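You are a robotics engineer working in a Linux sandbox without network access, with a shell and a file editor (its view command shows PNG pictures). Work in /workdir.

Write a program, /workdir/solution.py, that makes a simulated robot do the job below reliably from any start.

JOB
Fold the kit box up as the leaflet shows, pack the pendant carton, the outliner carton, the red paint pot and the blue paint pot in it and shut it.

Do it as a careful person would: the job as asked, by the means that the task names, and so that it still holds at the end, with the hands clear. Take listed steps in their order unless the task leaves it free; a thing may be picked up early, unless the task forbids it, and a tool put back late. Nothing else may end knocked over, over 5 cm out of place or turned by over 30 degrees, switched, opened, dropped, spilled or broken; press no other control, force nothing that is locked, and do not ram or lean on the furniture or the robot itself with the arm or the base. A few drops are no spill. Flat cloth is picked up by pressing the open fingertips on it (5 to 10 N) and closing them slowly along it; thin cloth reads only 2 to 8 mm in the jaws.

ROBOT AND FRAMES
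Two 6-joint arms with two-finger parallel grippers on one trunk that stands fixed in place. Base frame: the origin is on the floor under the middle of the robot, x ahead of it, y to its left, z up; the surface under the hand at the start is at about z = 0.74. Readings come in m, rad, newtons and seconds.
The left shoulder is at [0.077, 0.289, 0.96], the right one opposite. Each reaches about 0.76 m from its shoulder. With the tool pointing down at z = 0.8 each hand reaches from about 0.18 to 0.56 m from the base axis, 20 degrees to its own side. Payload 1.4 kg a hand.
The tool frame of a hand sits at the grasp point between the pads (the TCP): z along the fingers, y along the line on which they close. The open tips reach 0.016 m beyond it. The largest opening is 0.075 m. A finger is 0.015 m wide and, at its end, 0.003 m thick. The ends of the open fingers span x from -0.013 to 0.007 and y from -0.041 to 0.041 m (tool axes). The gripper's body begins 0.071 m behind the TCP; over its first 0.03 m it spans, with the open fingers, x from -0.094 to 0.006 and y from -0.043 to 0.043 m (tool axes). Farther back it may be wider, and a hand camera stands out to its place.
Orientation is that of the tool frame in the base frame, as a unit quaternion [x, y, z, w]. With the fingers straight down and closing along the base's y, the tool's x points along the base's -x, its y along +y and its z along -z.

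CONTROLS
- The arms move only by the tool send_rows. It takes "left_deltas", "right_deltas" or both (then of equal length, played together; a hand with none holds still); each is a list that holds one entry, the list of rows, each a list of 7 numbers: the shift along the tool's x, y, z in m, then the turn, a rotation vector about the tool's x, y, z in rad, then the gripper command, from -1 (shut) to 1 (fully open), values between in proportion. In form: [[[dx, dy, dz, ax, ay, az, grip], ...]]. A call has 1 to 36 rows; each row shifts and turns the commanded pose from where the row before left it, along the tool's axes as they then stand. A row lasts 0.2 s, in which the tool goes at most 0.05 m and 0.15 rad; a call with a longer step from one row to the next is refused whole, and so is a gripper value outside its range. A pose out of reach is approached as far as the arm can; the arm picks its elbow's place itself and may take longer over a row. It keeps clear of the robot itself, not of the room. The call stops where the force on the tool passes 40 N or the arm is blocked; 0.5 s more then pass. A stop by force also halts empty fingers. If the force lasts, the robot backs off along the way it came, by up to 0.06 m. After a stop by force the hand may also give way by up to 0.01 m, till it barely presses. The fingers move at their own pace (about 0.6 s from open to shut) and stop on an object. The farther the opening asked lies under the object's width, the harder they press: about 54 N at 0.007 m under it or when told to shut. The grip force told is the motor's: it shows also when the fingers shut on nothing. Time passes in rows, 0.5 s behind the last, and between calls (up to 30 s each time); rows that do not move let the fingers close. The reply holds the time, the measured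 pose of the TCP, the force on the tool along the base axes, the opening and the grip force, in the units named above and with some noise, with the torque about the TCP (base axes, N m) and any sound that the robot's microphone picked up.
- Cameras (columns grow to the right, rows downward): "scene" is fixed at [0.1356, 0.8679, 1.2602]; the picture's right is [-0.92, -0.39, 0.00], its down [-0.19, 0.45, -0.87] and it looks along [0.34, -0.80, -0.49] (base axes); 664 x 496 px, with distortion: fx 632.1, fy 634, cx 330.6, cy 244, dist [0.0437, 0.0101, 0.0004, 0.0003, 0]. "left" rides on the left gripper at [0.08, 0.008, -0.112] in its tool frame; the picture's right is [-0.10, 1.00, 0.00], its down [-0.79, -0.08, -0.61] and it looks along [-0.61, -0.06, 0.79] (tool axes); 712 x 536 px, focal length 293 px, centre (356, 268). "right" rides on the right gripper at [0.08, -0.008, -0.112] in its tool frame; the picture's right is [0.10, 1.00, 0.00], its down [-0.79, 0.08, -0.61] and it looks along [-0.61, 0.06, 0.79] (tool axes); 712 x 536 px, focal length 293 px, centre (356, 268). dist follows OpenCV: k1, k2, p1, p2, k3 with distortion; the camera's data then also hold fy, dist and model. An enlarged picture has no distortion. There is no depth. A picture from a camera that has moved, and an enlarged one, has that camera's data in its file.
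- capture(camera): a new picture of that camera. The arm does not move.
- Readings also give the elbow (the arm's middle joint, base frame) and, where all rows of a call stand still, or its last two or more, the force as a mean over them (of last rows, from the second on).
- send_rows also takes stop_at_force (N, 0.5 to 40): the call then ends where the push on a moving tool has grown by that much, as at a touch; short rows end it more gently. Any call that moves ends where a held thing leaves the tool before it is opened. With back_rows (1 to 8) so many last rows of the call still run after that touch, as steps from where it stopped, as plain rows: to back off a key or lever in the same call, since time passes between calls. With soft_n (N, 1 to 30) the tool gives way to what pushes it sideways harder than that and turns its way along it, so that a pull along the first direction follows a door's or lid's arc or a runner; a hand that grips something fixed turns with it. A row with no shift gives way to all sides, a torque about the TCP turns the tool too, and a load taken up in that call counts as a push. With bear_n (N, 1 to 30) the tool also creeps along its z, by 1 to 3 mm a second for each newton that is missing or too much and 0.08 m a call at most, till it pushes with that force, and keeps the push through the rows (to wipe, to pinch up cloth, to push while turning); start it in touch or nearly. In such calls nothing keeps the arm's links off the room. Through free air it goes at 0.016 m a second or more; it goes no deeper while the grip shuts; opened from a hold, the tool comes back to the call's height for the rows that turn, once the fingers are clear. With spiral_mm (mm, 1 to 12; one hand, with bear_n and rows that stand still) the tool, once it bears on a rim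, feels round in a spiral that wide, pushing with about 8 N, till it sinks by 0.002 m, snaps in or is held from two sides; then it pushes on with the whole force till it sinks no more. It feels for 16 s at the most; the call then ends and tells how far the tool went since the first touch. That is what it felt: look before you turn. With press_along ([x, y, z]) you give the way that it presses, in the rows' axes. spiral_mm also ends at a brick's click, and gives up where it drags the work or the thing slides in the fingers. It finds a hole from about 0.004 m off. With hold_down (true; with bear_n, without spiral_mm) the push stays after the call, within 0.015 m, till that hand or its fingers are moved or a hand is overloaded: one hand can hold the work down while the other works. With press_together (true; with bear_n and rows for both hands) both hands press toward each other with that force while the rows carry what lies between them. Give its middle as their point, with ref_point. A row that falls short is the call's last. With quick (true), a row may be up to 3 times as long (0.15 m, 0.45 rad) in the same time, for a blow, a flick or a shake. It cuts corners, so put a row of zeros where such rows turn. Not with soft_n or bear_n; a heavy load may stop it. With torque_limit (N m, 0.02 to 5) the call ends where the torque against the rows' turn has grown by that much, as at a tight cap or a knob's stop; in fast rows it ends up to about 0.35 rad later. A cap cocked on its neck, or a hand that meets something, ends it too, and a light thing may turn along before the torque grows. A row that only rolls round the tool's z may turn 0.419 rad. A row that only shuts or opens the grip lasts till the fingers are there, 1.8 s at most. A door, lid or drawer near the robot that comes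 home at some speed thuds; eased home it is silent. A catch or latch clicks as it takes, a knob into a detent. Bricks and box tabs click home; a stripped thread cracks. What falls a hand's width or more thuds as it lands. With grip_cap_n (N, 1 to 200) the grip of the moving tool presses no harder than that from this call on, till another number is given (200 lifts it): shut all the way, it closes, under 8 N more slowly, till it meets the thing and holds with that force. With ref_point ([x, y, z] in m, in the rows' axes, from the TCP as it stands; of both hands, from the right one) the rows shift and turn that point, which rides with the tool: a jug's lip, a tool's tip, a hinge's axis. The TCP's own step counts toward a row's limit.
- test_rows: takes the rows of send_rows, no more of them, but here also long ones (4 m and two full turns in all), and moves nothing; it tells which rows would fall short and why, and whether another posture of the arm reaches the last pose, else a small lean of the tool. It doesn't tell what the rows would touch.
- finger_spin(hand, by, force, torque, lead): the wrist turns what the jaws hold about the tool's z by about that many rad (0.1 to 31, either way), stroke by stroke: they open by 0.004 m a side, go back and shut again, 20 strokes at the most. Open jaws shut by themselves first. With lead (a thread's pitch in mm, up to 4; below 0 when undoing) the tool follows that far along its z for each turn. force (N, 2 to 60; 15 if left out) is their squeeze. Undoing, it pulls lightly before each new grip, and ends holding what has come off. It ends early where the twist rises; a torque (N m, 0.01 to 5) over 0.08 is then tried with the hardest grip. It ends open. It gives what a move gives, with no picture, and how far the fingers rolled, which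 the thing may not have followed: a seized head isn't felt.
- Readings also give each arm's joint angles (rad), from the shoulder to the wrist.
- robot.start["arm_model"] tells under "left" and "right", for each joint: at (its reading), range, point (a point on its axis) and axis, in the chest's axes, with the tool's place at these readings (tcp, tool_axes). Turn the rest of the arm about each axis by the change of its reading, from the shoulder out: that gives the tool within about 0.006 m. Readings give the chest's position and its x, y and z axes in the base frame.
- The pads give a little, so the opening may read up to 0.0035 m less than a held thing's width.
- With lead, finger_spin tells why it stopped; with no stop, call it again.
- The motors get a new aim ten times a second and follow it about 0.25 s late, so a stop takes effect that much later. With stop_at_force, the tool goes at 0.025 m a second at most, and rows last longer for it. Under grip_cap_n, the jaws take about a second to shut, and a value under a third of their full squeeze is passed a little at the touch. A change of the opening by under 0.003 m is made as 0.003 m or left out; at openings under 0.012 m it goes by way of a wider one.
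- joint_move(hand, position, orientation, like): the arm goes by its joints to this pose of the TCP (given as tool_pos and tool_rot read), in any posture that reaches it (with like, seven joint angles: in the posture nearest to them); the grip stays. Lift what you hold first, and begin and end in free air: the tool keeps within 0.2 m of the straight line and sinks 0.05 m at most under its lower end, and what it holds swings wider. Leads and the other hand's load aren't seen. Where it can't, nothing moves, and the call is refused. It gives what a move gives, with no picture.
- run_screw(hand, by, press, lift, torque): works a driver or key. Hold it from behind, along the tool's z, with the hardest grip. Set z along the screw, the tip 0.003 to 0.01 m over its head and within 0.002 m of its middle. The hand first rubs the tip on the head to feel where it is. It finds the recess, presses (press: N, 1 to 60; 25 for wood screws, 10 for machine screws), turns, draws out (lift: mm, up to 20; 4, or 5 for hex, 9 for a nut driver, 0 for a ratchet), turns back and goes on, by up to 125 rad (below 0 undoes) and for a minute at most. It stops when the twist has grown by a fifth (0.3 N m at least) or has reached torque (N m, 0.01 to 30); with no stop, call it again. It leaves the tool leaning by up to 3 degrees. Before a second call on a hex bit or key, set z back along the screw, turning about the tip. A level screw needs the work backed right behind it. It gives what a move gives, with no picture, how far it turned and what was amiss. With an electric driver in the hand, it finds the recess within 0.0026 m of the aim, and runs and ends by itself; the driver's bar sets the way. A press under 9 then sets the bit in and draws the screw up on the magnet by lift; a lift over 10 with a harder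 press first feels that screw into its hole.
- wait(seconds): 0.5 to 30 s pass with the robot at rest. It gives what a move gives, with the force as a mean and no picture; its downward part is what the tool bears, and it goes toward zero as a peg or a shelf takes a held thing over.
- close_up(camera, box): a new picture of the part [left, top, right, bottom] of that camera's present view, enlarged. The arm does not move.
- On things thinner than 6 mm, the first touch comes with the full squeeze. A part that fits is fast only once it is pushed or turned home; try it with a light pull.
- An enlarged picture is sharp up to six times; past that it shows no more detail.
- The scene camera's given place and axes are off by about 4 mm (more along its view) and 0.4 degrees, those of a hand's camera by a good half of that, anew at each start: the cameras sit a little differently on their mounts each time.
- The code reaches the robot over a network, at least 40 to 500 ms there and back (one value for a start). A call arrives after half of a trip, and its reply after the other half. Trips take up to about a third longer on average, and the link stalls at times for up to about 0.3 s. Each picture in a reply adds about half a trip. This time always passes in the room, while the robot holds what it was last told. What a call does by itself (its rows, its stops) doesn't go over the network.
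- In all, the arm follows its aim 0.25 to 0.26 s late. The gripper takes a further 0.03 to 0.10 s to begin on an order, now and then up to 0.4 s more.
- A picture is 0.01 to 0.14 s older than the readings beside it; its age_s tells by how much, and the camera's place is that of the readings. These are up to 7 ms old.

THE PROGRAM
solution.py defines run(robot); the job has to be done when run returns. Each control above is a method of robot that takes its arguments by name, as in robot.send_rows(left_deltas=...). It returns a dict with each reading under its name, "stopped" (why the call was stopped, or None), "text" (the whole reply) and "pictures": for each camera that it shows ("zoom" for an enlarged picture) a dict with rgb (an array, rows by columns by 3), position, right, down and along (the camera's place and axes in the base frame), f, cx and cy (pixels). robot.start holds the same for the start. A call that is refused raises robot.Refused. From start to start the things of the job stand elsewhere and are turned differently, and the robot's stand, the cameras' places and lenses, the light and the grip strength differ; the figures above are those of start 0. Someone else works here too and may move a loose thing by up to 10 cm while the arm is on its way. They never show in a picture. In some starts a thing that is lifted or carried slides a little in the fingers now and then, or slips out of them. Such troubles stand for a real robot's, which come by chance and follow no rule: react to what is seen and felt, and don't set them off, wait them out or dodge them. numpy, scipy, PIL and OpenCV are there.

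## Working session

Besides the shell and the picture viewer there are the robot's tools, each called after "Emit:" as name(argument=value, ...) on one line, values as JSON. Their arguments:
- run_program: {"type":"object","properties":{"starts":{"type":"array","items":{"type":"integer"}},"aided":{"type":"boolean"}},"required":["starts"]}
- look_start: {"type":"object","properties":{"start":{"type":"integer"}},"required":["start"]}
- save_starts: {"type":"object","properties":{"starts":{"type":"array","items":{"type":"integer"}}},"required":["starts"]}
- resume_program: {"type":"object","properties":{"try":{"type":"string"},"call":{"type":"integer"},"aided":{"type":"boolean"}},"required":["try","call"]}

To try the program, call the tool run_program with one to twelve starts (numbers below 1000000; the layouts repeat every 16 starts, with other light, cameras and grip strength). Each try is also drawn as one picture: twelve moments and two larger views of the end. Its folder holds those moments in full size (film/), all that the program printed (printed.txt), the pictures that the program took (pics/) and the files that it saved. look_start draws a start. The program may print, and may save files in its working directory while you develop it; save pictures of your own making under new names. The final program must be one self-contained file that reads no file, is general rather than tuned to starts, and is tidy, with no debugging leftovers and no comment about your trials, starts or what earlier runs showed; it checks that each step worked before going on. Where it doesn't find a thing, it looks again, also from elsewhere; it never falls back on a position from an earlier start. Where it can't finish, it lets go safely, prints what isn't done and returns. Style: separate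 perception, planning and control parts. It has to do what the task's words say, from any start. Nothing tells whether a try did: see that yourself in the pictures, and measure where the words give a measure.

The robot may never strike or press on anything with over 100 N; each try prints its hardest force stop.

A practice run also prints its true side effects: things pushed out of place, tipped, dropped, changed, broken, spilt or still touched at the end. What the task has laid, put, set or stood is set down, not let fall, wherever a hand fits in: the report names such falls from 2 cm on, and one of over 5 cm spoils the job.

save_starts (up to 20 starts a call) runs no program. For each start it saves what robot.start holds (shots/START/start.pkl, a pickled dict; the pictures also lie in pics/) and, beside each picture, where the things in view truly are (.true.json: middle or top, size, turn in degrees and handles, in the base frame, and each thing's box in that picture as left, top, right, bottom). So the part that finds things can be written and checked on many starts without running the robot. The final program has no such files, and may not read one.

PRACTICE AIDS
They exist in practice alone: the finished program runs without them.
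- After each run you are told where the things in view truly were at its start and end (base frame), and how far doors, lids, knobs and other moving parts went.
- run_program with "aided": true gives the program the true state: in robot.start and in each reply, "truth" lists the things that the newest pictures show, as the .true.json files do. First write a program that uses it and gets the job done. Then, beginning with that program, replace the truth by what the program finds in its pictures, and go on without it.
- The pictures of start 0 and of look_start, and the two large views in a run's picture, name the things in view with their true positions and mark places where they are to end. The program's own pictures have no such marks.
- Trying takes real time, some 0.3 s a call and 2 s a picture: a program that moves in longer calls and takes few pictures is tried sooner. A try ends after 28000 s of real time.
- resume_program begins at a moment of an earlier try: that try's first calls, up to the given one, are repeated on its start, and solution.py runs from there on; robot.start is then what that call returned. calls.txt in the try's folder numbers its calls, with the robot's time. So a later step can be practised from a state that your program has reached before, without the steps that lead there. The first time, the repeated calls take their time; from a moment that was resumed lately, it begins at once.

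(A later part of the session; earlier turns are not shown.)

```bash
cd /workdir && cat src/a_geometry.py src/b_models.py
```

```text
"""Fold a mailer box from its flat blank, pack four things in it and shut it.

Lengths are in millimetres, forces in newtons, joint angles in radians, all other angles in degrees.
The parts: geometry, models (box, arm), perception, planning, control, and the job itself.
"""
import itertools
from dataclasses import dataclass, field, replace

import cv2
import numpy as np
from scipy.spatial.transform import Rotation

# ======================================================================================
# Geometry
# ======================================================================================

X, Y, Z = np.eye(3)
DOWN = np.diag([-1.0, 1.0, -1.0])  # fingers down, closing along y


class Trouble(Exception):
    """A step of the job could not be done."""


def vec(*values):
    return np.array(values, float)


def unit(v):
    return v / np.linalg.norm(v, axis=-1, keepdims=True)


def sind(degrees):
    return np.sin(np.radians(degrees))


def cosd(degrees):
    return np.cos(np.radians(degrees))


def exp_rot(v):
    """Rotation matrices of rotation vectors, for any leading shape."""
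    v = np.asarray(v, float)
    return Rotation.from_rotvec(v.reshape(-1, 3)).as_matrix().reshape(v.shape + (3,))


def log_rot(R):
    return Rotation.from_matrix(R.reshape(-1, 3, 3)).as_rotvec().reshape(R.shape[:-1])


def turn(axis, degrees):
    return exp_rot(np.radians(np.asarray(degrees, float))[..., None] * axis)


def apply(R, v):
    return np.einsum("...ij,...j->...i", R, v)


def transposed(R):
    return np.swapaxes(R, -1, -2)


def tool_turn(yaw, lean_x=0.0, lean_y=0.0):
    """The tool pointing down, turned by yaw, its upper end leaning toward +x and +y."""
    return exp_rot(np.radians([-lean_y, lean_x, 0.0])) @ turn(Z, yaw) @ DOWN


def inside_polygon(polygon, points):
    a = np.asarray(polygon, float)
    b = np.roll(a, -1, 0)
    x, y = points[:, :1], points[:, 1:2]
    with np.errstate(divide="ignore", invalid="ignore"):
        crossing = (b[:, 0] - a[:, 0]) * (y - a[:, 1]) / (b[:, 1] - a[:, 1]) + a[:, 0]
    return (((a[:, 1] > y) != (b[:, 1] > y)) & (x < crossing)).sum(1) % 2 == 1


def block_distance(points, low, high):
    """Signed distance of points from an axis-aligned block."""
    out = np.maximum(low - points, points - high)
    return np.linalg.norm(np.maximum(out, 0), axis=-1) + np.minimum(out.max(-1), 0)


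# ======================================================================================
# Model of the box
# ======================================================================================
# Box frame: origin on the table under the middle of the base, y toward the lid, z up.

CARD = 3.0  # thickness


@dataclass
class Panel:
    parent: str
    pivot: tuple  # a point of its crease, in the flat blank
    axis: tuple  # direction of its crease
    outline: list


def mirrored(outline):
    return [(-x, y) for x, y in outline[::-1]]


def make_panels():
    def whole(half):
        return half + mirrored(half)

    panels = {
        "base": Panel("", (0, 0), (1, 0), whole([(76.5, -81.5), (76.5, 81.5)])),
        "front": Panel("base", (0, -81.5), (-1, 0), whole([(77.5, -134.5), (77.5, -81.5)])),
        "top": Panel("front", (0, -134.5), (-1, 0), whole([(73.5, -141.3), (73.5, -134.5)])),
        "inner": Panel("top", (0, -141.3), (-1, 0),
                       whole([(24, -191), (25.5, -194), (58, -194), (59.5, -191), (70.5, -191), (73.5, -141.3)])),
        "back": Panel("base", (0, 81.5), (1, 0), whole([(76.5, 81.5), (76.5, 134.5)])),
        "lid": Panel("back", (0, 134.5), (1, 0), whole([(72.3, 134.5), (72.3, 288)])),
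        "flap": Panel("lid", (0, 288), (1, 0), whole([(67, 288), (56, 331)])),
    }
    side = [(76.5, -78.2), (129.5, -78.2), (129.5, 78.2), (76.5, 78.2)]
    ear = [(79.7, 78.2), (127.7, 78.2), (127.7, 119), (118, 137), (79.7, 137)]
    wing = [(72, 138.5), (81, 140), (90, 146), (99, 156), (108, 170), (117, 189), (117, 262), (72, 279)]
    for sign, mark, placed in ((1, "+", list), (-1, "-", mirrored)):
        panels["side" + mark] = Panel("base", (76.5 * sign, 0), (0, -sign), placed(side))
        panels["back ear" + mark] = Panel("side" + mark, (0, 78.2), (1, 0), placed(ear))
        panels["front ear" + mark] = Panel("side" + mark, (0, -78.2), (-1, 0),
                                           placed([(x, -y) for x, y in ear[::-1]]))
        panels["wing" + mark] = Panel("lid", (72 * sign, 0), (0, -sign), placed(wing))
    return panels


PANELS = make_panels()


def family(name):
    """A panel and all that hang on it."""
    return [name] + [n for child, panel in PANELS.items() if panel.parent == name for n in family(child)]


def rest_angle(folded_to):
    """The angle that a crease springs back to after it was held for a while."""
    return 0.6 * folded_to


@dataclass
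class Box:
    R: np.ndarray
    origin: np.ndarray
    angles: dict = field(default_factory=lambda: dict.fromkeys(PANELS, 0.0))

    def at(self, x, y, z):
        return self.origin + self.R @ vec(x, y, z)

    def local(self, points):
        return (points - self.origin) @ self.R

    def folded(self, angles):
        return replace(self, angles={**self.angles, **angles})

    @property
    def yaw(self):
        return np.degrees(np.arctan2(self.R[1, 0], self.R[0, 0]))

    def moved(self, x, y, yaw):
        return replace(self, R=turn(Z, yaw), origin=vec(x, y, self.origin[2]))

    def toward(self, other, share):
        """The box on its way to the place of another."""
        x, y, _ = self.origin + share * (other.origin - self.origin)
        return self.moved(x, y, self.yaw + share * ((other.yaw - self.yaw + 180) % 360 - 180))

    def frames(self):
        """For each panel, the map (R, t) from the flat blank's mid-plane to the room."""
        frames = {"base": (self.R, self.at(0, 0, CARD / 2))}
        for name, panel in PANELS.items():
            if panel.parent:
                R, t = frames[panel.parent]
                fold, pivot = turn(vec(*panel.axis, 0), self.angles[name]), vec(*panel.pivot, 0)
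                frames[name] = (R @ fold, R @ (pivot - fold @ pivot) + t)
        return frames

    def point(self, name, x, y, z=0.0):
        """Where a point of the flat blank is now."""
        R, t = self.frames()[name]
        return R @ vec(x, y, z) + t

    def crease(self, name):
        """A point of a panel's crease, its direction, the way out of the parent, the parent's normal."""
        panel = PANELS[name]
        R, t = self.frames()[panel.parent]
        axis, normal = R @ vec(*panel.axis, 0), R[:, 2]
        return R @ vec(*panel.pivot, 0) + t, axis, np.cross(normal, axis), normal

    def distance(self, points, ignore=()):
        """Distance of points from the panels that are off the table."""
        nearest = np.full(points.shape[:-1], 999.0)
        for name, (R, t) in self.frames().items():
            outline = np.array(PANELS[name].outline, float)
            if name not in ignore and self.local(outline @ R[:, :2].T + t)[:, 2].max() > 2 * CARD:
                low, high = vec(*outline.min(0), -CARD / 2), vec(*outline.max(0), CARD / 2)
                nearest = np.minimum(nearest, block_distance((points - t) @ R, low, high))
        return nearest


# ======================================================================================
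# Model of an arm
# ======================================================================================

HANDS = ("left", "right")
MOVING_JOINTS = [0, 1, 3, 4, 5, 6]  # the third of the seven readings never changes
STIFFNESS = vec(80, 80, 80, 10, 10, 10) * 1e3  # N mm / rad
DEAD_BAND = vec(0.007, 0.018, 0.013, 0.012, 0.011, 0.013)  # lag that the joints' friction causes
WRIST_GIVE = vec(0, 0, 0, 12, 12, 0) * 1e-6  # rad / N mm that the motors do not read
MAX_OPENING = 75.0
TIP = vec(0, 0, 15.5)  # end of the shut fingers in the tool frame


def fingertip(side, opening, edge=0.0):
    """End of the pad of one finger (side +1 or -1) in the tool frame."""
    return TIP + vec(edge, side * opening / 2, 0)


def hand_spheres(opening):
    """Spheres (x, y, z, radius) in the tool frame that stand for the hand, the fingers' ends first."""
    spheres = []
    for height, thickness, back, count in ((1, 3, -6, 2), (12, 4.5, -17, 3), (25, 6, -30, 4), (42, 12, -50, 5),
                                           (58, 19, -70, 5), (70, 23, -85, 5)):
        radius = thickness / 2
        for x, side in itertools.product(np.linspace(6 - radius, back, count), (1, -1)):
            spheres.append((x, side * (opening / 2 + radius), TIP[2] - height, radius))
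    spheres += [(x, y, -84, 20) for x in (-78, -44, -10) for y in (-26, 0, 26)]
    spheres += [(x, side * (opening / 2 + 10), -86, 16) for x in (-80, -8) for side in (1, -1)]
    spheres += [(-44, 0, z, 34) for z in (-115, -145, -178)] + [(-82, 0, -108, 20)]
    spheres += [(x, 0, -120, 12) for x in (10, 32, 54)] + [(86, 0, -114, 25)]
    return np.array(spheres)


FINGER_ENDS = 10  # so many of the first spheres may touch the work


class Arm:
    """Kinematics in closed form, with this arm's own errors as far as they have been measured."""

    MOUNT, SHOULDER, UPPER, FOREARM, WRIST = vec(60, -300, 960), 20.0, 264.0, vec(-60, 245), 74.0
    TOOL = vec(44, 0, 166.3)
    ZERO_TURN = np.array([[1.0, 0, 0], [0, 0, 1], [0, -1, 0]])
    # joint offsets, tool offset, turn of the camera on its mount
    ERROR_SPREAD = np.r_[np.radians([1, 1, 1, 2.5, 2.5, 2.5]), 2, 2, 2, 0.005, 0.005, 0.005]

    def __init__(self, name, start):
        self.name = name
        self.mirror = vec(1, -1 if name == "left" else 1, 1)
        model = start["arm_model"][name]
        self.limits = np.array(model["range"])[MOVING_JOINTS].T
        self.limits[0, 2] = 0.45  # keeps the elbow bent
        self.start_joints = np.array(model["at"])[MOVING_JOINTS]
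        self.errors = np.zeros(len(self.ERROR_SPREAD))
        p, R = self.pose(self.start_joints)
        picture = start["pictures"][name]
        self.lens = R.T @ (np.array(picture["position"]) * 1e3 - p)
        self.lens_turn = R.T @ camera_axes(picture)

    def chain(self, q):
        """Axes of the joints, a point on each, and the tool's pose, as the motors read them."""
        q = np.asarray(q, float)
        R = exp_rot(q[..., :1] * Z)
        at = self.MOUNT + 0 * q[..., :3]
        axes, points = [R[..., 2]], [at]
        links = (self.SHOULDER * X, self.UPPER * Z, self.FOREARM[0] * X + self.FOREARM[1] * Z, self.WRIST * Z, 0 * X)
        for joint, (axis, link) in enumerate(zip((Y, Y, Y, X, Y), links), 1):
            at = at + R @ link
            axes.append(R @ axis)
            points.append(at)
            R = R @ exp_rot(q[..., joint, None] * axis)
        R = R @ self.ZERO_TURN
        m = self.mirror
        return (np.stack(axes, -2) * m * m[1], np.stack(points, -2) * m, (at + R @ self.TOOL) * m,
                R * np.outer(m, m))

    def pose(self, q):
        return self.chain(q)[2:]

    def joints(self, p, R):
        """Joint readings for a pose of the tool; nan where it is too far."""
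        R = R * np.outer(self.mirror, self.mirror)
        wrist = p * self.mirror - R @ self.TOOL - self.MOUNT
        q1 = np.arctan2(wrist[..., 1], wrist[..., 0])
        Q = exp_rot(-q1[..., None] * Z) @ R @ self.ZERO_TURN.T
        q5 = np.arccos(np.clip(Q[..., 1, 1], -1, 1))
        q6 = np.arctan2(Q[..., 1, 0], -Q[..., 1, 2])
        pitch = np.arctan2(Q[..., 0, 1], Q[..., 2, 1]) % (2 * np.pi)
        out = np.hypot(wrist[..., 0], wrist[..., 1]) - self.SHOULDER - self.WRIST * np.sin(pitch)
        up = wrist[..., 2] - self.WRIST * np.cos(pitch)
        forearm = np.linalg.norm(self.FOREARM)
        with np.errstate(invalid="ignore"):
            bend = np.arccos((out ** 2 + up ** 2 - self.UPPER ** 2 - forearm ** 2) / (2 * self.UPPER * forearm))
        q2 = np.arctan2(out, up) - np.arctan2(forearm * np.sin(bend), self.UPPER + forearm * np.cos(bend))
        q3 = bend - np.arctan2(*self.FOREARM)
        return np.stack([q1, q2, q3, pitch - q2 - q3, q5, q6], -1)

    def torques(self, q, force, point):
        """Joint torques with which a point of the tool exerts a force."""
        axes, points, p, R = self.chain(q)
        arms = (p + apply(R, point))[..., None, :] - points
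        return (axes * np.cross(arms, np.asarray(force)[..., None, :])).sum(-1)

    def dead_band(self, q):
        """The lag from friction, which grows with the load on shoulder and elbow."""
        points = self.chain(q)[1]
        stretch = np.clip((np.linalg.norm((points[4] - points[0])[:2]) - 350) / 130, -1, 1)
        return DEAD_BAND * (1 + stretch * vec(0, 0.45, 0.3, 0, 0, 0))

    def misreading(self, q, errors):
        return errors[:6] + WRIST_GIVE * self.torques(q, -9.0 * Z, vec(-44, 0, -100))

    def true_pose(self, q, errors=None):
        errors = self.errors if errors is None else errors
        p, R = self.pose(q + self.misreading(q, errors))
        return p + R @ errors[6:9], R

    def true_joints(self, p, R):
        """Joint readings at which the tool truly has this pose."""
        true = self.joints(p - R @ self.errors[6:9], R)
        known = np.nan_to_num(true)
        return true - self.misreading(known - self.errors[:6], self.errors)

    def camera_pose(self, q, errors=None):
        errors = self.errors if errors is None else errors
        p, R = self.true_pose(q, errors)
        return p + R @ self.lens, R @ exp_rot(errors[9:12]) @ self.lens_turn

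    def margin(self, q):
        """Distance from the nearest joint limit; negative beyond it."""
        return np.nan_to_num(np.minimum(q - self.limits[0], self.limits[1] - q), nan=-9.0).min(-1)

    def spheres(self, q, opening):
        """Middles and radii of the spheres that stand for hand and arm."""
        axes, points, p, R = self.chain(np.nan_to_num(q) + self.errors[:6])
        hand = hand_spheres(opening)
        middles = [p[..., None, :] + hand[:, :3] @ transposed(R)]
        elbow, wrist = points[..., 2:3, :], points[..., 3:4, :]
        middles.append(points[..., 4:5, :] - 62 * self.mirror[1] * axes[..., 4:5, :])
        middles.append(wrist + (elbow - wrist) * np.linspace(0, 1, 5)[:, None])
        return np.concatenate(middles, -2), np.r_[hand[:, 3], 42, 42, 40, 40, 40, 44]


def camera_axes(picture):
    return Rotation.from_matrix(np.array([picture["right"], picture["down"], picture["along"]]).T).as_matrix()
```

```bash
cd /workdir && cat src/d_planning.py
```

```text
# ======================================================================================
# Planning
# ======================================================================================

BEAM_FRONT, BEAM_TOP, SIDE_LIMIT = 168.0, 858.0, 480.0  # the robot's own body and the room's sides


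@dataclass
class Goal:
    """Where a point of the tool is to go. What is None stays as it is."""
    p: np.ndarray = None
    R: np.ndarray = None
    tip: np.ndarray = None
    grip: float = None
    force: np.ndarray = field(default_factory=lambda: np.zeros(3))
    speed: float = 25.0  # mm a row
    dwell: float = 0.0  # seconds; a crease that is held for a while springs back less


@dataclass
class Room:
    """What is known of the things around the robot."""
    box: Box = None
    items: dict = field(default_factory=dict)
    leaflet: np.ndarray = None  # spheres
    table_z: float = 740.0

    def clearance(self, middles, radii, ignore=(), others=None, working=True):
        """Least gap between spheres and the room. While working, the fingers' ends may touch."""
        first = FINGER_ENDS if working else 0
        middles, radii = middles[..., first:, :], radii[first:]
        gap = np.minimum(middles[..., 2] - self.table_z, SIDE_LIMIT - np.abs(middles[..., 1]))
        gap = np.minimum(gap, np.maximum(middles[..., 0] - BEAM_FRONT, middles[..., 2] - BEAM_TOP) + 10)
        if self.box is not None:
            gap = np.minimum(gap, self.box.distance(middles, ignore))
        for name, item in self.items.items():
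            if name not in ignore:
                gap = np.minimum(gap, item.distance(middles))
        for spheres in (others, self.leaflet):
            if spheres is not None:
                gap = np.minimum(gap, sphere_distance(middles, spheres))
        return (gap - radii).min(-1)


def sphere_distance(points, spheres):
    flat = points.reshape(-1, 3).astype(np.float32) - 500
    middles = spheres[:, :3].astype(np.float32) - 500
    nearest = np.empty(len(flat))
    for i in range(0, len(flat), 4000):
        part = flat[i:i + 4000]
        squared = (part ** 2).sum(1)[:, None] + (middles ** 2).sum(1) - 2 * part @ middles.T
        nearest[i:i + 4000] = (np.sqrt(np.maximum(squared, 0)) - spheres[:, 3]).min(1)
    return nearest.reshape(points.shape[:-1])


def ease(arm, room, p, R, tip, opening, force=None, **around):
    """How freely an arm takes poses: 1 with room to spare, below 0 where it cannot."""
    q = arm.true_joints(p - apply(R, tip), R)
    margin = arm.margin(q)
    reached = margin > 0
    score = np.minimum(margin / 0.2, 1.0)
    if reached.any():
        middles, radii = arm.spheres(q[reached], opening)
        gap = room.clearance(middles, radii, **around)
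        if force is not None:
            pressing = q[reached] + arm.torques(q[reached], force, np.broadcast_to(tip, q.shape[:-1] + (3,))[reached]) / STIFFNESS
            middles = arm.spheres(pressing, opening)[0]
            beam = np.maximum(middles[..., 0] - BEAM_FRONT, middles[..., 2] - BEAM_TOP) - radii
            gap = np.minimum(gap, np.minimum(beam.min(-1) + 10, arm.margin(pressing) * 100))
            bent = pressing - q[reached]  # the robot stops when a joint is too far behind
            gap = np.minimum(gap, (0.42 - np.hypot(bent[:, 1:4].sum(1), bent[:, 4])) * 120)
        score[reached] = np.minimum(score[reached], gap / 12.0)
    return score


def plan_route(arm, room, start, end, opening, **around):
    """Joint angles through which the arm gets from start to end in free air."""
    def gaps(a, b, count):
        q = a[..., None, :] + (b - a)[..., None, :] * np.linspace(0, 1, count)[:, None]
        return room.clearance(*arm.spheres(q, opening), working=False, **around)

    ends = gaps(start, end, 2)
    wanted = np.minimum(30.0, np.minimum(ends[0] - 2 + np.arange(24) * 4.0, ends[1] - 2 + np.arange(24)[::-1] * 4.0))
    if (gaps(start, end, 24) >= wanted).all():
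        return [end]
    random = np.random.default_rng(0)
    vias = start + (end - start) * random.uniform(0, 1, (150, 1))
    vias += random.normal(0, 1, (150, 6)) * vec(0.3, 0.3, 0.3, 0.3, 0.3, 0.4) * random.uniform(0.3, 1.5, (150, 1))
    vias = vias[arm.margin(vias) > 0.1]
    along = np.concatenate([gaps(start + 0 * vias, vias, 12), gaps(vias, end + 0 * vias, 12)], 1)
    length = np.linalg.norm(vias - start, axis=1) + np.linalg.norm(vias - end, axis=1)
    shortfall = np.maximum(wanted - along, 0).max(1)
    return [vias[np.argmin(shortfall + 3 * length)], end]


# --- Folding a panel that lies on the table, with one hand -----------------------------

PRESS = 24.0  # holds the blank on the table


@dataclass
class Lever:
    """One finger stands on the parent panel; the other takes the panel's edge, and the hand rolls."""
    hand: str
    foot: np.ndarray  # where that finger stands
    axis: np.ndarray
    out: np.ndarray
    side: int  # the finger that stands
    lean: float  # along the crease
    most: float = 0.0  # largest roll

    def turn(self, roll):
        y = -self.side * self.out
        upright = np.stack([np.cross(y, -Z), y, -Z], 1)
        return turn(self.axis, roll) @ turn(self.out, self.lean) @ upright

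    def tip(self, opening):
        return fingertip(self.side, opening, -6.0 * np.sign(round(self.turn(0)[2, 0], 2)))


def plan_lever(arms, room, name, places, inset, rolls, others):
    """The best way to lever a panel up; places are offsets along its crease."""
    pivot, axis, out, _ = room.box.crease(name)
    axis, out = unit(axis * (1, 1, 0)), unit(out * (1, 1, 0))
    along = room.box.R[:, :2] @ np.abs(PANELS[name].axis)
    best, best_score = None, -np.inf
    for hand, arm in arms.items():
        levers = [Lever(hand, pivot + CARD / 2 * Z + place * along - inset * out, axis, out, side, lean)
                  for place, side, lean in itertools.product(places, (1, -1), (-30, -20, -10, 0, 10, 20, 30))]
        feet = np.array([lever.foot for lever in levers])

        def score(roll, opening, height=0.0):
            return ease(arm, room, feet + height * Z, np.array([lever.turn(roll) for lever in levers]),
                        np.array([lever.tip(opening) for lever in levers]), opening,
                        None if height else -PRESS * Z, ignore=family(name), others=others[hand])

        flat = np.minimum(score(-4, MAX_OPENING), score(-4, MAX_OPENING, 45))
        for roll, worth in rolls.items():
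            total = np.minimum(flat, np.minimum(score(roll, 62), score(roll, 20)))
            total = np.where(total > 0.3, total + worth - 0.004 * np.abs([lever.lean for lever in levers]), total - 9)
            if total.max() > best_score:
                best, best_score = replace(levers[total.argmax()], most=roll), total.max()
    return best, best_score


# --- Folding with two hands: one holds the blank down, the other pushes ------------------

HOLD = 26.0
STANDOFF = 45.0


@dataclass
class Push:
    hand: str
    path: list  # goals; their forces are the expected ones
    holder: Goal
    score: float


def rate_paths(arm, room, paths, **around):
    """For paths of equal length, the ease of the hardest pose of each."""
    score = np.ones(len(paths))
    for goals in zip(*paths):
        alive = np.flatnonzero(score > 0)
        if len(alive):
            p, R, tip = (np.array([getattr(goals[i], key) for i in alive]) for key in ("p", "R", "tip"))
            score[alive] = np.minimum(score[alive], ease(arm, room, p, R, tip, goals[0].grip, **around))
    return score


def swept_spheres(arm, path):
    return np.concatenate([np.column_stack(arm.spheres(arm.true_joints(goal.p - goal.R @ goal.tip, goal.R), goal.grip))
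                           for goal in path])


def downward_turns(yaw_step=30, leans=(-35, -18, 0, 18, 35)):
    """Orientations of a tool that points down, and how far each leans."""
    grid = [(yaw, x, y) for yaw in range(-150, 151, yaw_step) for x in leans for y in leans if np.hypot(x, y) < 40]
    return np.array([tool_turn(*each) for each in grid]), np.array([np.hypot(x, y) for _, x, y in grid])


def lowest_tip(R):
    """The corner of the shut fingers that meets a level surface."""
    return TIP - 6.0 * np.clip(R[..., 2, :1] / 0.05, -1, 1) * X


def plan_hold(arm, room, places):
    """The ways in which a hand can press on one of the places, the best first, with their spheres."""
    turns, leans = downward_turns()
    feet, R = np.repeat(places, len(turns), 0), np.tile(turns, (len(places), 1, 1))
    costs = 0.004 * np.tile(leans, len(places)) + 0.02 * np.repeat(np.arange(len(places)), len(turns))
    scores = np.minimum(ease(arm, room, feet, R, lowest_tip(R), 0, -HOLD * Z),
                        ease(arm, room, feet + STANDOFF * Z, R, lowest_tip(R), 0))
    order = np.argsort(costs - scores)[:min(250, (scores > 0.2).sum())]
    middles, radii = arm.spheres(arm.true_joints(feet - apply(R, lowest_tip(R)), R)[order], 0)

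    def best(other_spheres, limit):
        if not len(order):
            return Goal(), -np.inf
        gap = (sphere_distance(middles, other_spheres) - radii).min(-1)
        total = np.minimum(np.minimum(scores[order], limit), (gap - 5) / 25) - costs[order]
        i = order[total.argmax()]
        return Goal(feet[i], R[i], lowest_tip(R[i])), total.max()

    return best


def plan_push(arms, room, paths, costs, places, ignore):
    """Chooses the pushing hand, one of the paths, and where and how the other hand holds."""
    best = Push("", [], Goal(), -np.inf)
    for hand, other in (HANDS, HANDS[::-1]):
        pushing = rate_paths(arms[hand], room, paths, ignore=ignore)
        if pushing.max() < 0.2:
            continue
        hold = plan_hold(arms[other], room, places)
        for i in np.argsort(costs - pushing)[:8]:
            if pushing[i] > 0:
                holder, score = hold(swept_spheres(arms[hand], paths[i]), pushing[i])
                if score - costs[i] > best.score:
                    best = Push(hand, paths[i], holder, score - costs[i])
    return best


def overhang(turns, direction, height):
    """How far the shut fingers, at a height over their tips, are ahead of them in a level direction."""
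    def ahead(up):
        half, back = np.interp(up, (0, 25, 48, 72), (3, 6, 14, 23)), -7 - up * 0.93
        return (way @ np.array([(x, y, TIP[2] - up) for x in (6, back) for y in (half, -half)]).T).max(1)

    way = transposed(turns) @ direction
    return ahead(height) - ahead(0)


@dataclass
class Stroke:
    """A goal for the shut fingertips, with what their shafts should keep to."""
    goal: Goal
    facing: np.ndarray = None  # level direction in which the card stands
    edge: float = 0.0  # height of the card's edge over the tips
    allowed: float = 0.0  # overhang that does no harm
    weight: float = 0.01  # cost of each mm more


def cheapest_chain(costs, steps):
    """One column of costs for each row, such that the costs and the steps between them are least."""
    total, links = costs[0], []
    for row in costs[1:]:
        options = total[:, None] + steps
        links.append(options.argmin(0))
        total = options.min(0) + row
    chain = [total.argmin()]
    for link in links[::-1]:
        chain.append(link[chain[-1]])
    return chain[::-1]


def plan_strokes(arms, room, strokes, places, ignore):
    """Chooses the pushing hand, its orientation at each stroke, and where and how the other hand holds."""
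    turns, leans = downward_turns(15, (-30, -20, -10, 0, 10, 20, 30))
    quaternions = Rotation.from_matrix(turns).as_quat()
    apart = np.degrees(2 * np.arccos(np.clip(np.abs(quaternions @ quaternions.T), 0, 1)))
    yaw = np.repeat(np.arange(-150, 151, 15), len(turns) // 21)
    steps = np.where((apart < 35) & (np.abs(yaw - yaw[:, None]) < 50), 0.004 * apart + 0.03 * (apart > 1), np.inf)
    points, costs = [], []
    for stroke in strokes:
        over = 0 * leans if stroke.facing is None else overhang(turns, stroke.facing, stroke.edge)
        points.append(stroke.goal.p - np.maximum(over, 0)[:, None] * (0 * X if stroke.facing is None else stroke.facing))
        costs.append(0.002 * leans + stroke.weight * np.maximum(over - stroke.allowed, 0) * (stroke.facing is not None))
    points, costs, rows = np.array(points), np.array(costs), np.arange(len(strokes))
    best = Push("", [], Goal(), -np.inf)
    for hand, other in (HANDS, HANDS[::-1]):
        free = np.array([ease(arms[hand], room, p, turns, TIP, 0, ignore=ignore) for p in points])
        if free.max(1).min() < 0.2:
            continue
        hold, eased = plan_hold(arms[other], room, places), free
        for _ in range(2):
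            chain = cheapest_chain(costs + 1.5 * (1 - eased) ** 2 + 9 * (eased < 0.15), steps)
            path = [replace(stroke.goal, p=p[j], R=turns[j], tip=TIP, grip=0.0)
                    for stroke, p, j in zip(strokes, points, chain)]
            if free[rows, chain].min() < 0:
                break
            holder, score = hold(swept_spheres(arms[hand], path), free[rows, chain].min())
            score -= costs[rows, chain].max()
            if score > best.score:
                best = Push(hand, path, holder, score)
            if holder.p is None or score > 0.55:
                break
            grown = swept_spheres(arms[other], [replace(holder, grip=0.0)]) + (0, 0, 0, 15)
            eased = np.array([ease(arms[hand], room, p, turns, TIP, 0, ignore=ignore, others=grown) for p in points])
    return best


def plan_ear(arms, room, name):
    """A fingertip sweeps the ear round its crease. It pushes low, or it would fold the side instead. At the
    front, where the ear has to stay square, it folds farther, waits, and then rights the side again."""
    box, side, end = room.box, 1 if name[-1] == "+" else -1, 1 if name.startswith("back") else -1
    edge = 76.5 + 53 * cosd(box.angles["side" + name[-1]])

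    def stroke(x, y, z, angle=None, push=0.0, allowed=0.0, weight=0.01, dwell=0.0):
        facing = None if angle is None else box.R @ vec(-side * cosd(angle), -end * sind(angle), 0)
        goal = Goal(box.at(side * x, end * y, z), dwell=dwell, force=push * facing if push else 0 * X)
        return Stroke(goal, facing, max(53 - z, 0), allowed, weight)

    def sweep(angle, push=1.0, dwell=0.0):
        early = angle < 60
        return stroke(80 - 39 * sind(angle) + 5 * cosd(angle), 78 + 36 * cosd(angle) + 5 * sind(angle),
                      min(10 + angle / 8, 20), angle, push, -3 if early else 8, 0.04 if early else 0.015, dwell)

    way = [stroke(edge + 20, 118, 85), stroke(edge + 20, 118, 10, 0), stroke(84, 118, 10, 0, 0.7, -3, 0.04)]
    way += [sweep(angle) for angle in (25, 50, 75, 100, 120, 135)]
    if end < 0:
        way += [sweep(152, dwell=12), sweep(120, 0)]
    way += [sweep(85 if end < 0 else 80, 0), stroke(34, 96, 45), stroke(34, 96, 100)]
    if end < 0:
        way += [stroke(116, 60, 100), stroke(112, 60, 42, 0, 0, 8), stroke(95, 60, 42, 0, 0, 8),
                stroke(80, 60, 42, 0, 1.2, 8), stroke(102, 60, 46, 0, 0, 8), stroke(102, 60, 100)]
    places = [box.at(x, end * y, CARD) for y in (-40, -70, -108) for x in (0, -side * 35, side * 35)]
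    return plan_strokes(arms, room, way, np.array(places), [name])


def plan_fold(arms, room, name, depth, place, last, dwell, places):
    """A fingertip takes the raised edge of a panel whose parent lies on the table, and pushes it over."""
    pivot, _, out, _ = room.box.crease(name)
    pivot = pivot + place * room.box.R[:, :2] @ np.abs(PANELS[name].axis)
    first = room.box.angles[name]

    def tip(angle):
        under = np.clip((100 - angle) / 30, 0, 1)  # the edge rests on the finger's shaft, later the tip on the face
        radius = depth - 13 * (1 - under)
        return (pivot + (radius * cosd(angle) + 4 * sind(angle)) * out
                + max(radius * sind(angle) - 2 * cosd(angle) * (1 - under) - 14 * under, 2) * Z)

    def stroke(p, angle, push=0.0, dwell=0.0):
        goal = Goal(p, force=push * (cosd(angle) * Z - sind(angle) * out), dwell=dwell)
        return Stroke(goal, -out, 14, np.interp(angle, (15, 50, 100), (-8, -2, 10)), np.interp(angle, (50, 100), (0.06, 0.01)))

    start, back = tip(first) + 16 * out - min(6, (tip(first) - pivot)[2] - 2) * Z, rest_angle(last)
    way = [Stroke(Goal(start * (1, 1, 0) + (pivot[2] + depth + 35) * Z)), stroke(start, first)]
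    way += [stroke(tip(angle), angle, min(4.0, 1 + (angle - first) / 15), dwell * (angle == last))
            for angle in np.linspace(first, last, int((last - first) / 17) + 2)[1:]]
    way += [stroke(tip((last + back) / 2), last), stroke(tip(back) + 14 * out, last),
            Stroke(Goal(tip(back) + 18 * out + 55 * Z))]
    return plan_strokes(arms, room, way, np.array([room.box.at(x, y, CARD) for x, y in places]), family(name))


def plan_across(arms, room, way, places, ignore):
    """Plans a way in the box's middle plane with the jaws closing along it. A row of the way holds y, z,
    the lean toward +y, the opening, the finger that is meant (+1, -1, 0 for their middle), the force
    along y and z, and the dwell."""
    box, variants = room.box, list(itertools.product((1, -1), (-20, -10, 0, 10, 20)))
    paths = [[Goal(box.at(0, y, z), box.R @ tool_turn(90 - 90 * side, aside, lean), fingertip(side * finger, opening),
                   opening, box.R @ vec(0, along, upward), dwell=dwell)
              for y, z, lean, opening, finger, along, upward, dwell in way] for side, aside in variants]
    return plan_push(arms, room, paths, np.array([0.006 * abs(aside) for _, aside in variants]),
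                     np.array([box.at(x, y, CARD) for x, y in places]), ignore)


def on_inner_wall(wall, slope, reach, above=0.0):
    """y and z of a point of the inner wall, with the front wall and the inner wall at these slopes."""
    return (-81.5 - 59.8 * cosd(wall) - reach * cosd(slope) - above * sind(slope),
            CARD / 2 + 59.8 * sind(wall) + reach * sind(slope) - above * cosd(slope))


FRONT_PARTS = family("front") + ["front ear+", "front ear-"]


def plan_raise(arms, room):
    """The jaws take the inner wall and lift the front wall by it."""
    first = room.box.angles["top"] + room.box.angles["inner"]

    def row(wall, slope, reach, opening, force=0.0, dwell=0.0):
        return (*on_inner_wall(wall, slope, reach), slope - 90, opening, 0, force * sind(wall), force * cosd(wall), dwell)

    edge, height = on_inner_wall(0, min(first, 60), 50)
    low = max(height - 24, 6)
    way = [(edge - 22, z, -30, 62, -1, 0, 0, 0) for z in (70, low)] + [(edge + 2, low, -30, 48, -1, 0, 0, 0)]
    way += [row(0, 60, 22, 24, 0.1), row(0, 60, 22, 0, 0.1), row(2, 90, 22, 0, 0.1, 7)]
    way += [row(wall, 90 + wall * 0.25, 22, 0, 3) for wall in (15, 30, 45, 60)]
    way += [row(72, 108, 22, 0, 2.5, 7), row(44, 95, 22, 0), row(44, 95, 22, 44), row(44, 95, 80, 44)]
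    return plan_across(arms, room, way, [(x, y) for y in (25, 42, 55) for x in (0, -30, 30)], FRONT_PARTS)


def plan_roll(arms, room):
    """One finger pushes the front wall upright and rolls the inner wall over; then the jaws pinch both."""
    wall, knee = room.box.angles["front"], room.box.angles["top"] + room.box.angles["inner"]

    def row(wall, knee, opening, force, above=3.0):
        slope = wall + knee
        return (*on_inner_wall(wall, slope, 36, above), np.interp(slope, (190, 250), (-20, -2)), opening, 1,
                force * np.interp(slope, (100, 180, 240), (1, 0, -0.3)), force * np.interp(slope, (100, 160), (0, -1)), 0)

    y, z, *rest = start = row(wall, knee, 55, 0, 18)
    way = [(y, z + 45, *rest), start, row(wall + 12, knee + 2, 55, 1), row(70, knee + 2, 55, 1.5),
           row(85, knee + 2, 55, 2), row(91, knee + 8, 55, 2.5), row(91, 75, 55, 2.5), row(91, 92, 55, 3.5),
           row(91, 112, 52, 4), row(90, 135, 46, 4), row(88, 155, 38, 4)]
    way += [(-78, 15, -2, 24, 0, 0, 0, 0), (-78, 15, -2, 0, 0, 0, 0, 0)]
    return plan_across(arms, room, way, [(x, y) for y in (65, 108, 160) for x in (0, -35, 35)], FRONT_PARTS)


def plan_carry(arms, room, name, target):
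    """The best way to pinch a raised side and slide the box to the target."""
    box, sign = room.box, 1 if name[-1] == "+" else -1
    slope = np.clip(box.angles[name], 62, 90)
    paths, costs = [], []
    for place, flip, aside in itertools.product((-45, 0, 45), (90, -90), (-25, -12, 0, 12, 25)):
        R = turn(Y, sign * (90 - slope)) @ turn(X, aside) @ tool_turn(flip)

        def goal(share, reach, opening):
            at = box.toward(target, share)
            return Goal(at.at(sign * (76.5 + reach * cosd(slope)), place, 2.5 + reach * sind(slope)), at.R @ R, TIP,
                        opening, speed=12)

        paths.append([goal(0, 90, 50), goal(0, 26, 50), goal(0, 26, 0), goal(0, 26, 0)]
                     + [goal(share, 26, 0) for share in np.linspace(0, 1, 7)[1:]] + [goal(1, 26, 50), goal(1, 90, 50)])
        costs.append(0.004 * abs(aside))
    plans = []
    for hand, arm in arms.items():
        scores = np.minimum(rate_paths(arm, room, [path[:3] for path in paths], ignore=family(name)),
                            rate_paths(arm, replace(room, box=None), paths)) - costs
        plans.append(Push(hand, paths[scores.argmax()], None, scores.max()))
    return max(plans, key=lambda plan: plan.score)
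```

```bash
cd /workdir && cat src/e_control.py
```

```text
# ======================================================================================
# Control
# ======================================================================================

class Link:
    """Calls the robot and keeps its latest readings."""

    def __init__(self, robot):
        self.robot, self.reply, self.clicks = robot, robot.start, 0

    def call(self, control, **arguments):
        self.reply = getattr(self.robot, control)(**arguments)
        self.clicks += self.reply.get("heard", "").count("click")
        return self.reply


class Hand:
    """Moves one arm. The joints are soft, so friction and the wanted force are added to the commands."""

    def __init__(self, link, name):
        self.link, self.name, self.arm = link, name, Arm(name, link.robot.start)
        self.aim = self.command = self.arm.start_joints
        self.heading, self.trim, self.force = np.zeros(6), np.zeros(6), np.zeros(3)
        self.tip, self.grip = TIP, self.opening
        self.sag = vec(0, 0.005, 0.005, -0.005, 0, 0)  # refined after each swing through free air

    @property
    def q(self):
        return np.array(self.link.reply[self.name + "_joint angles"])[MOVING_JOINTS]

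    @property
    def opening(self):
        return self.link.reply[self.name + "_opening"] * 1e3

    @property
    def squeeze(self):
        return self.link.reply[self.name + "_gripper_force"]

    def where(self, tip=None):
        """Measured place of a point of the tool."""
        q = self.q - WRIST_GIVE * self.arm.torques(self.q, self.force, self.tip)
        p, R = self.arm.true_pose(q)
        return p + R @ (self.tip if tip is None else tip)

    def aimed(self):
        p, R = self.arm.true_pose(self.aim)
        return p + R @ self.tip, R

    def lag(self):
        """How far the joints are behind their commands, beyond what friction and weight explain."""
        return self.command - self.q + self.sag - self.arm.dead_band(self.q) * self.heading

    def pushing(self):
        """The force that the tip exerts, from how far the joints lag."""
        torque = STIFFNESS * self.lag()
        levers = np.stack([self.arm.torques(self.q, axis, self.tip) for axis in (X, Y, Z)], 1)
        weight = 1 / (STIFFNESS * DEAD_BAND)
        return np.linalg.lstsq(levers * weight[:, None], torque * weight, rcond=None)[0]

    def correct(self, most):
        """Adds to the next commands what the joints fall short by, up to a pushing force of most."""
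        wanted = self.aim + WRIST_GIVE * self.arm.torques(self.aim, self.force, self.tip)
        self.trim = self.trim + 0.6 * (wanted - self.q)
        self.trim *= most / max(np.linalg.norm(self.pushing()), most)

    def spheres(self):
        return np.column_stack(self.arm.spheres(self.q, self.opening))

    def move(self, *goals, grip_cap=None):
        """Goes straight from goal to goal. False if the robot stopped on the way."""
        (p, R), tip, grip, force, rows = self.aimed(), self.tip, self.grip, self.force, []
        for goal in goals:
            end_tip = tip if goal.tip is None else goal.tip
            end_R = R if goal.R is None else goal.R
            end_p = p + R @ (end_tip - tip) if goal.p is None else goal.p
            grip = grip if goal.grip is None else goal.grip
            swing = log_rot(R.T @ end_R)
            shift = np.linalg.norm(end_p - end_R @ end_tip - p + R @ tip)
            count = max(shift / goal.speed, np.linalg.norm(swing) / min(0.11, goal.speed / 100),
                        np.linalg.norm(goal.force - force) / 4, 1)
            share = np.linspace(0, 1, int(np.ceil(count - 1e-3)) + 1)[1:, None]
            turns, tips = R @ exp_rot(share * swing), tip + share * (end_tip - tip)
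            aims = self.arm.true_joints(p + share * (end_p - p) - apply(turns, tips), turns)
            rows += zip(aims, tips, force + share * (goal.force - force), [grip] * len(aims))
            p, R, tip, force = end_p, end_R, end_tip, goal.force
        return self.play(rows, grip_cap)

    def swing(self, route, grip):
        """Goes by the joints through free air."""
        rows, q, self.trim = [], self.aim, np.zeros(6)
        for end in route:
            for share in np.linspace(0, 1, int(np.abs(end - q).max() / 0.08) + 2)[1:]:
                rows.append((q + share * (end - q), self.tip, np.zeros(3), grip))
            q = end
        if not self.play(rows):
            return False
        self.sag = self.sag - 0.2 * np.clip(self.lag(), -0.015, 0.015)
        return True

    def play(self, rows, grip_cap=None):
        states, aim, command, heading = [], self.aim, self.command, self.heading
        for next_aim, tip, force, grip in rows + rows[-1:]:
            if self.arm.margin(next_aim) < 0:
                raise Trouble(f"the {self.name} hand cannot reach where it has to go")
            heading = np.clip(heading + (next_aim - aim) / 0.002, -1, 1)
            torque = self.arm.torques(next_aim, force, tip)
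            target = (next_aim + self.trim - self.sag + self.arm.dead_band(next_aim) * heading
                      + torque * (1 / STIFFNESS + WRIST_GIVE))
            target = np.clip(target, self.arm.limits[0] + 0.01, self.arm.limits[1] - 0.01)
            p, R = self.arm.pose(np.array([command, target]))
            parts = int(max(np.linalg.norm(p[1] - p[0]) / 46, np.linalg.norm(log_rot(R[0].T @ R[1])) / 0.14)) + 1
            states += [(command + (target - command) * (k + 1) / parts, next_aim, heading, tip, force, grip)
                       for k in range(parts)]
            aim, command = next_aim, target
        return all(self.send(states[i:i + 36], grip_cap) for i in range(0, len(states), 36))

    def send(self, states, grip_cap):
        p, R = self.arm.pose(np.array([self.command] + [state[0] for state in states]))
        grips = np.clip([2 * state[-1] / MAX_OPENING - 1 for state in states], -1, 1)
        back = transposed(R[:-1])
        rows = np.column_stack([apply(back, np.diff(p, axis=0)) / 1e3, log_rot(back @ R[1:]), grips])
        options = {} if grip_cap is None else {"grip_cap_n": grip_cap}
        reply = self.link.call("send_rows", **{self.name + "_deltas": [rows.tolist()]}, **options)
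        self.command, self.aim, self.heading, self.tip, self.force, self.grip = states[-1]
        SPY.log.append((self.name, self.command, self.q, self.heading, self.force, self.aim, self.trim))  # DEV
        short = [text for key, text in reply.items() if "out of reach" in key]
        if reply["stopped"] or short:
            note("STOP", reply["stopped"], short)
        if reply["stopped"]:
            self.command = self.aim = self.q
            self.heading, self.trim, self.force = np.zeros(6), np.zeros(6), np.zeros(3)
        elif short:
            row = int(short[0].split()[1].strip(",")) - 1
            self.command, self.aim, self.heading, self.tip, self.force, self.grip = states[row]
        return not (reply["stopped"] or short)

    def wait(self, seconds):
        self.link.call("wait", seconds=seconds)

    def settle(self, p):
        """Corrects the aim till the tip is over p."""
        for _ in range(3):
            miss = (p - self.where()) * (1, 1, 0)
            if np.linalg.norm(miss) < 1.5:
                break
            self.move(Goal(self.aimed()[0] + 0.8 * miss))

    def touch_down(self, p, force):
        """Sets the tip on the surface at p and presses. Returns where it stands."""
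        self.move(Goal(p + 9 * Z))
        self.settle(p)
        over = self.aimed()[0]
        self.move(Goal(vec(*over[:2], p[2] - 6), speed=4))
        foot = self.where()
        self.move(Goal(foot, force=-force * Z))
        return foot


class Rig:
    """Both hands, and what they know of the room."""

    PARK = [vec(x, y, 930) for x in (230, 280) for y in (400, 340, 280)]

    def __init__(self, robot):
        self.link, self.room = Link(robot), Room()
        self.hands = {name: Hand(self.link, name) for name in HANDS}
        self.arms = {name: hand.arm for name, hand in self.hands.items()}

    def other(self, hand):
        return self.hands[HANDS[hand.name == "left"]]

    def parking(self, hand):
        """Joint angles at which a hand is out of the way."""
        p = np.array(self.PARK) * (1, 1, 1) * hand.arm.mirror * (1, -1, 1)
        R = np.array([DOWN] * len(p))
        score = ease(hand.arm, self.room, p, R, TIP, 0, working=False)
        return hand.arm.true_joints(p - R @ TIP, R)[np.argmax(score - 0.01 * np.arange(len(p)))]

    def parked_spheres(self):
        """For each hand, where the other one is when it is parked."""
        return {name: np.column_stack(self.other(hand).arm.spheres(self.parking(self.other(hand)), 0))
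                for name, hand in self.hands.items()}

    def swing(self, hand, q, grip):
        if np.abs(q - hand.aim).max() > 0.01 or grip != hand.grip:
            route = plan_route(hand.arm, self.room, hand.aim, q, max(grip, hand.opening),
                               others=self.other(hand).spheres())
            if not hand.swing(route, grip):
                raise Trouble(f"the {hand.name} arm was stopped on its way")

    def park(self, hand):
        self.swing(hand, self.parking(hand), 0)

    def travel(self, hand, p, R, tip=TIP, grip=0.0):
        hand.tip = tip
        self.swing(hand, hand.arm.true_joints(p - R @ tip, R), grip)

    def make_way(self, hand, path):
        """Parks the other hand unless it is well clear of a path."""
        other = self.other(hand).spheres()
        if (sphere_distance(other[:, :3], swept_spheres(hand.arm, path)) - other[:, 3]).min() < 40:
            self.park(self.other(hand))

    def carry(self, plan):
        """Takes the blank by a raised panel and slides it to another place."""
        hand, first = self.hands[plan.hand], plan.path[0]
        self.park(self.other(hand))
        self.travel(hand, first.p, first.R, first.tip, first.grip)
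        for part in (plan.path[1:3], plan.path[3:-2], plan.path[-2:]):
            if not hand.move(*part, grip_cap=20):
                raise Trouble(f"the {hand.name} hand was stopped")


class Levering:
    """Starts a fold with one hand that stays anchored on the parent panel. In each pass the jaws bite
    the panel's edge and the hand rolls; the crease keeps a part of that, and the next bite is deeper."""

    LEVEL = -3.2  # roll at which one finger stands on the card and the other on the table
    SQUEEZE, FIRM, INWARD, SLACK = 11.0, 16.0, 4.0, 9.0
    DWELL, LONG_DWELL = 7.0, 18.0

    def __init__(self, rig, lever):
        self.rig, self.lever, self.hand = rig, lever, rig.hands[lever.hand]
        self.foot = None

    def goal(self, roll, opening, grip=None, pressing=1.0):
        return Goal(self.foot, self.lever.turn(roll), self.lever.tip(opening), opening if grip is None else grip,
                    -pressing * (PRESS * Z + self.INWARD * self.lever.out), speed=8)

    def land(self, roll, opening):
        lever = self.lever
        self.rig.park(self.rig.other(self.hand))
        self.rig.travel(self.hand, lever.foot + 45 * Z, lever.turn(roll), lever.tip(opening), opening)
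        self.foot = self.hand.touch_down(lever.foot, PRESS)
        self.hand.move(self.goal(roll, opening))

    def squeeze(self, roll, expected):
        """Rolls while the jaws press on. True if they have met the edge."""
        self.hand.move(self.goal(roll, expected, max(expected - 11, 6)), grip_cap=self.SQUEEZE)
        watch(self, roll)
        return self.hand.squeeze > 2

    def fold(self, span, angle, wanted):
        """span gives the distance from the anchor to the edge at a panel's angle.
        Returns the angle at which the panel should now rest."""
        hand, level = self.hand, self.LEVEL if angle < 10 else 0.0
        self.land(level, min(span(angle) + self.SLACK, MAX_OPENING))
        for _ in range(4):
            held = self.squeeze(level, span(angle)) or self.squeeze(level, hand.opening)
            bite, roll = hand.opening, level
            while held and roll < self.lever.most - 1:
                roll += (self.lever.most - level) / 3
                held = self.squeeze(roll, hand.opening - 1)
            hand.wait(self.DWELL)
            angle = max(angle, rest_angle(angle + roll - level - 6))
            wide, level = min(bite + 7, MAX_OPENING), 0.0
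            hand.move(self.goal(roll, hand.opening + 6), self.goal(roll * 0.6, wide), self.goal(level, wide))
            watch(self, level)
            if angle > wanted or not held:
                break
        self.leave(level, wide)
        return angle

    def leave(self, roll, opening):
        self.hand.move(self.goal(roll, opening, pressing=0), Goal(self.foot + 60 * Z, speed=12))

    def push_over(self, span, inset, last):
        """Closes the jaws on a panel that is half up, till the free fingertip has pushed it to the last angle."""
        hand, most, wide = self.hand, self.lever.most, min(span + self.SLACK, MAX_OPENING)
        narrow = (CARD / 2 * (1 + cosd(last)) + inset * sind(last)) / sind(last - most) - 2
        self.land(2, wide)
        self.squeeze(2, span)
        for share in np.linspace(0, 1, 6)[1:]:
            roll, opening = 2 + share * (most - 2), span - 3 + share * (narrow - span + 3)
            hand.move(self.goal(roll, opening), grip_cap=self.FIRM)
            watch(self, roll)
        hand.wait(self.LONG_DWELL)
        watch(self, roll)
        hand.move(self.goal(most * 0.7, narrow + 14), self.goal(most * 0.3, inset + 16), self.goal(2, inset + 28))
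        self.leave(2, inset + 28)


class Pushing:
    """One hand holds the blank down while the other follows a path against the card's spring."""

    MOST = 11.0

    def __init__(self, rig, plan):
        self.rig, self.plan = rig, plan
        self.hand = rig.hands[plan.hand]
        self.holder = rig.other(self.hand)
        self.foot = None

    def begin(self):
        hold, first = self.plan.holder, self.plan.path[0]
        over = replace(hold, p=hold.p + STANDOFF * Z, grip=0.0)
        self.rig.make_way(self.holder, [over, replace(over, p=hold.p)])
        self.rig.travel(self.holder, over.p, over.R, over.tip)
        self.holder.touch_down(hold.p, HOLD)
        self.foot = self.holder.where()
        self.rig.travel(self.hand, first.p, first.R, first.tip, first.grip)

    def slid(self):
        """How far the blank has moved, taking the holding finger along."""
        return (self.holder.where() - self.foot) * (1, 1, 0)

    def follow(self, goals):
        for goal in goals:
            pressing = goal.force.any()
            if pressing:
                self.hand.correct(self.MOST)
            else:
                self.hand.trim = self.hand.trim * 0.3
            if not self.hand.move(replace(goal, p=goal.p + self.slid(), speed=8 if pressing else 15)):
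                raise Trouble(f"the {self.hand.name} hand was stopped")
            if goal.dwell:
                self.hand.wait(goal.dwell)
            watch_push(self, goal)

    def end(self):
        foot = self.holder.where()
        self.holder.move(Goal(foot + 3 * Z), Goal(foot + 85 * Z, speed=15))
```

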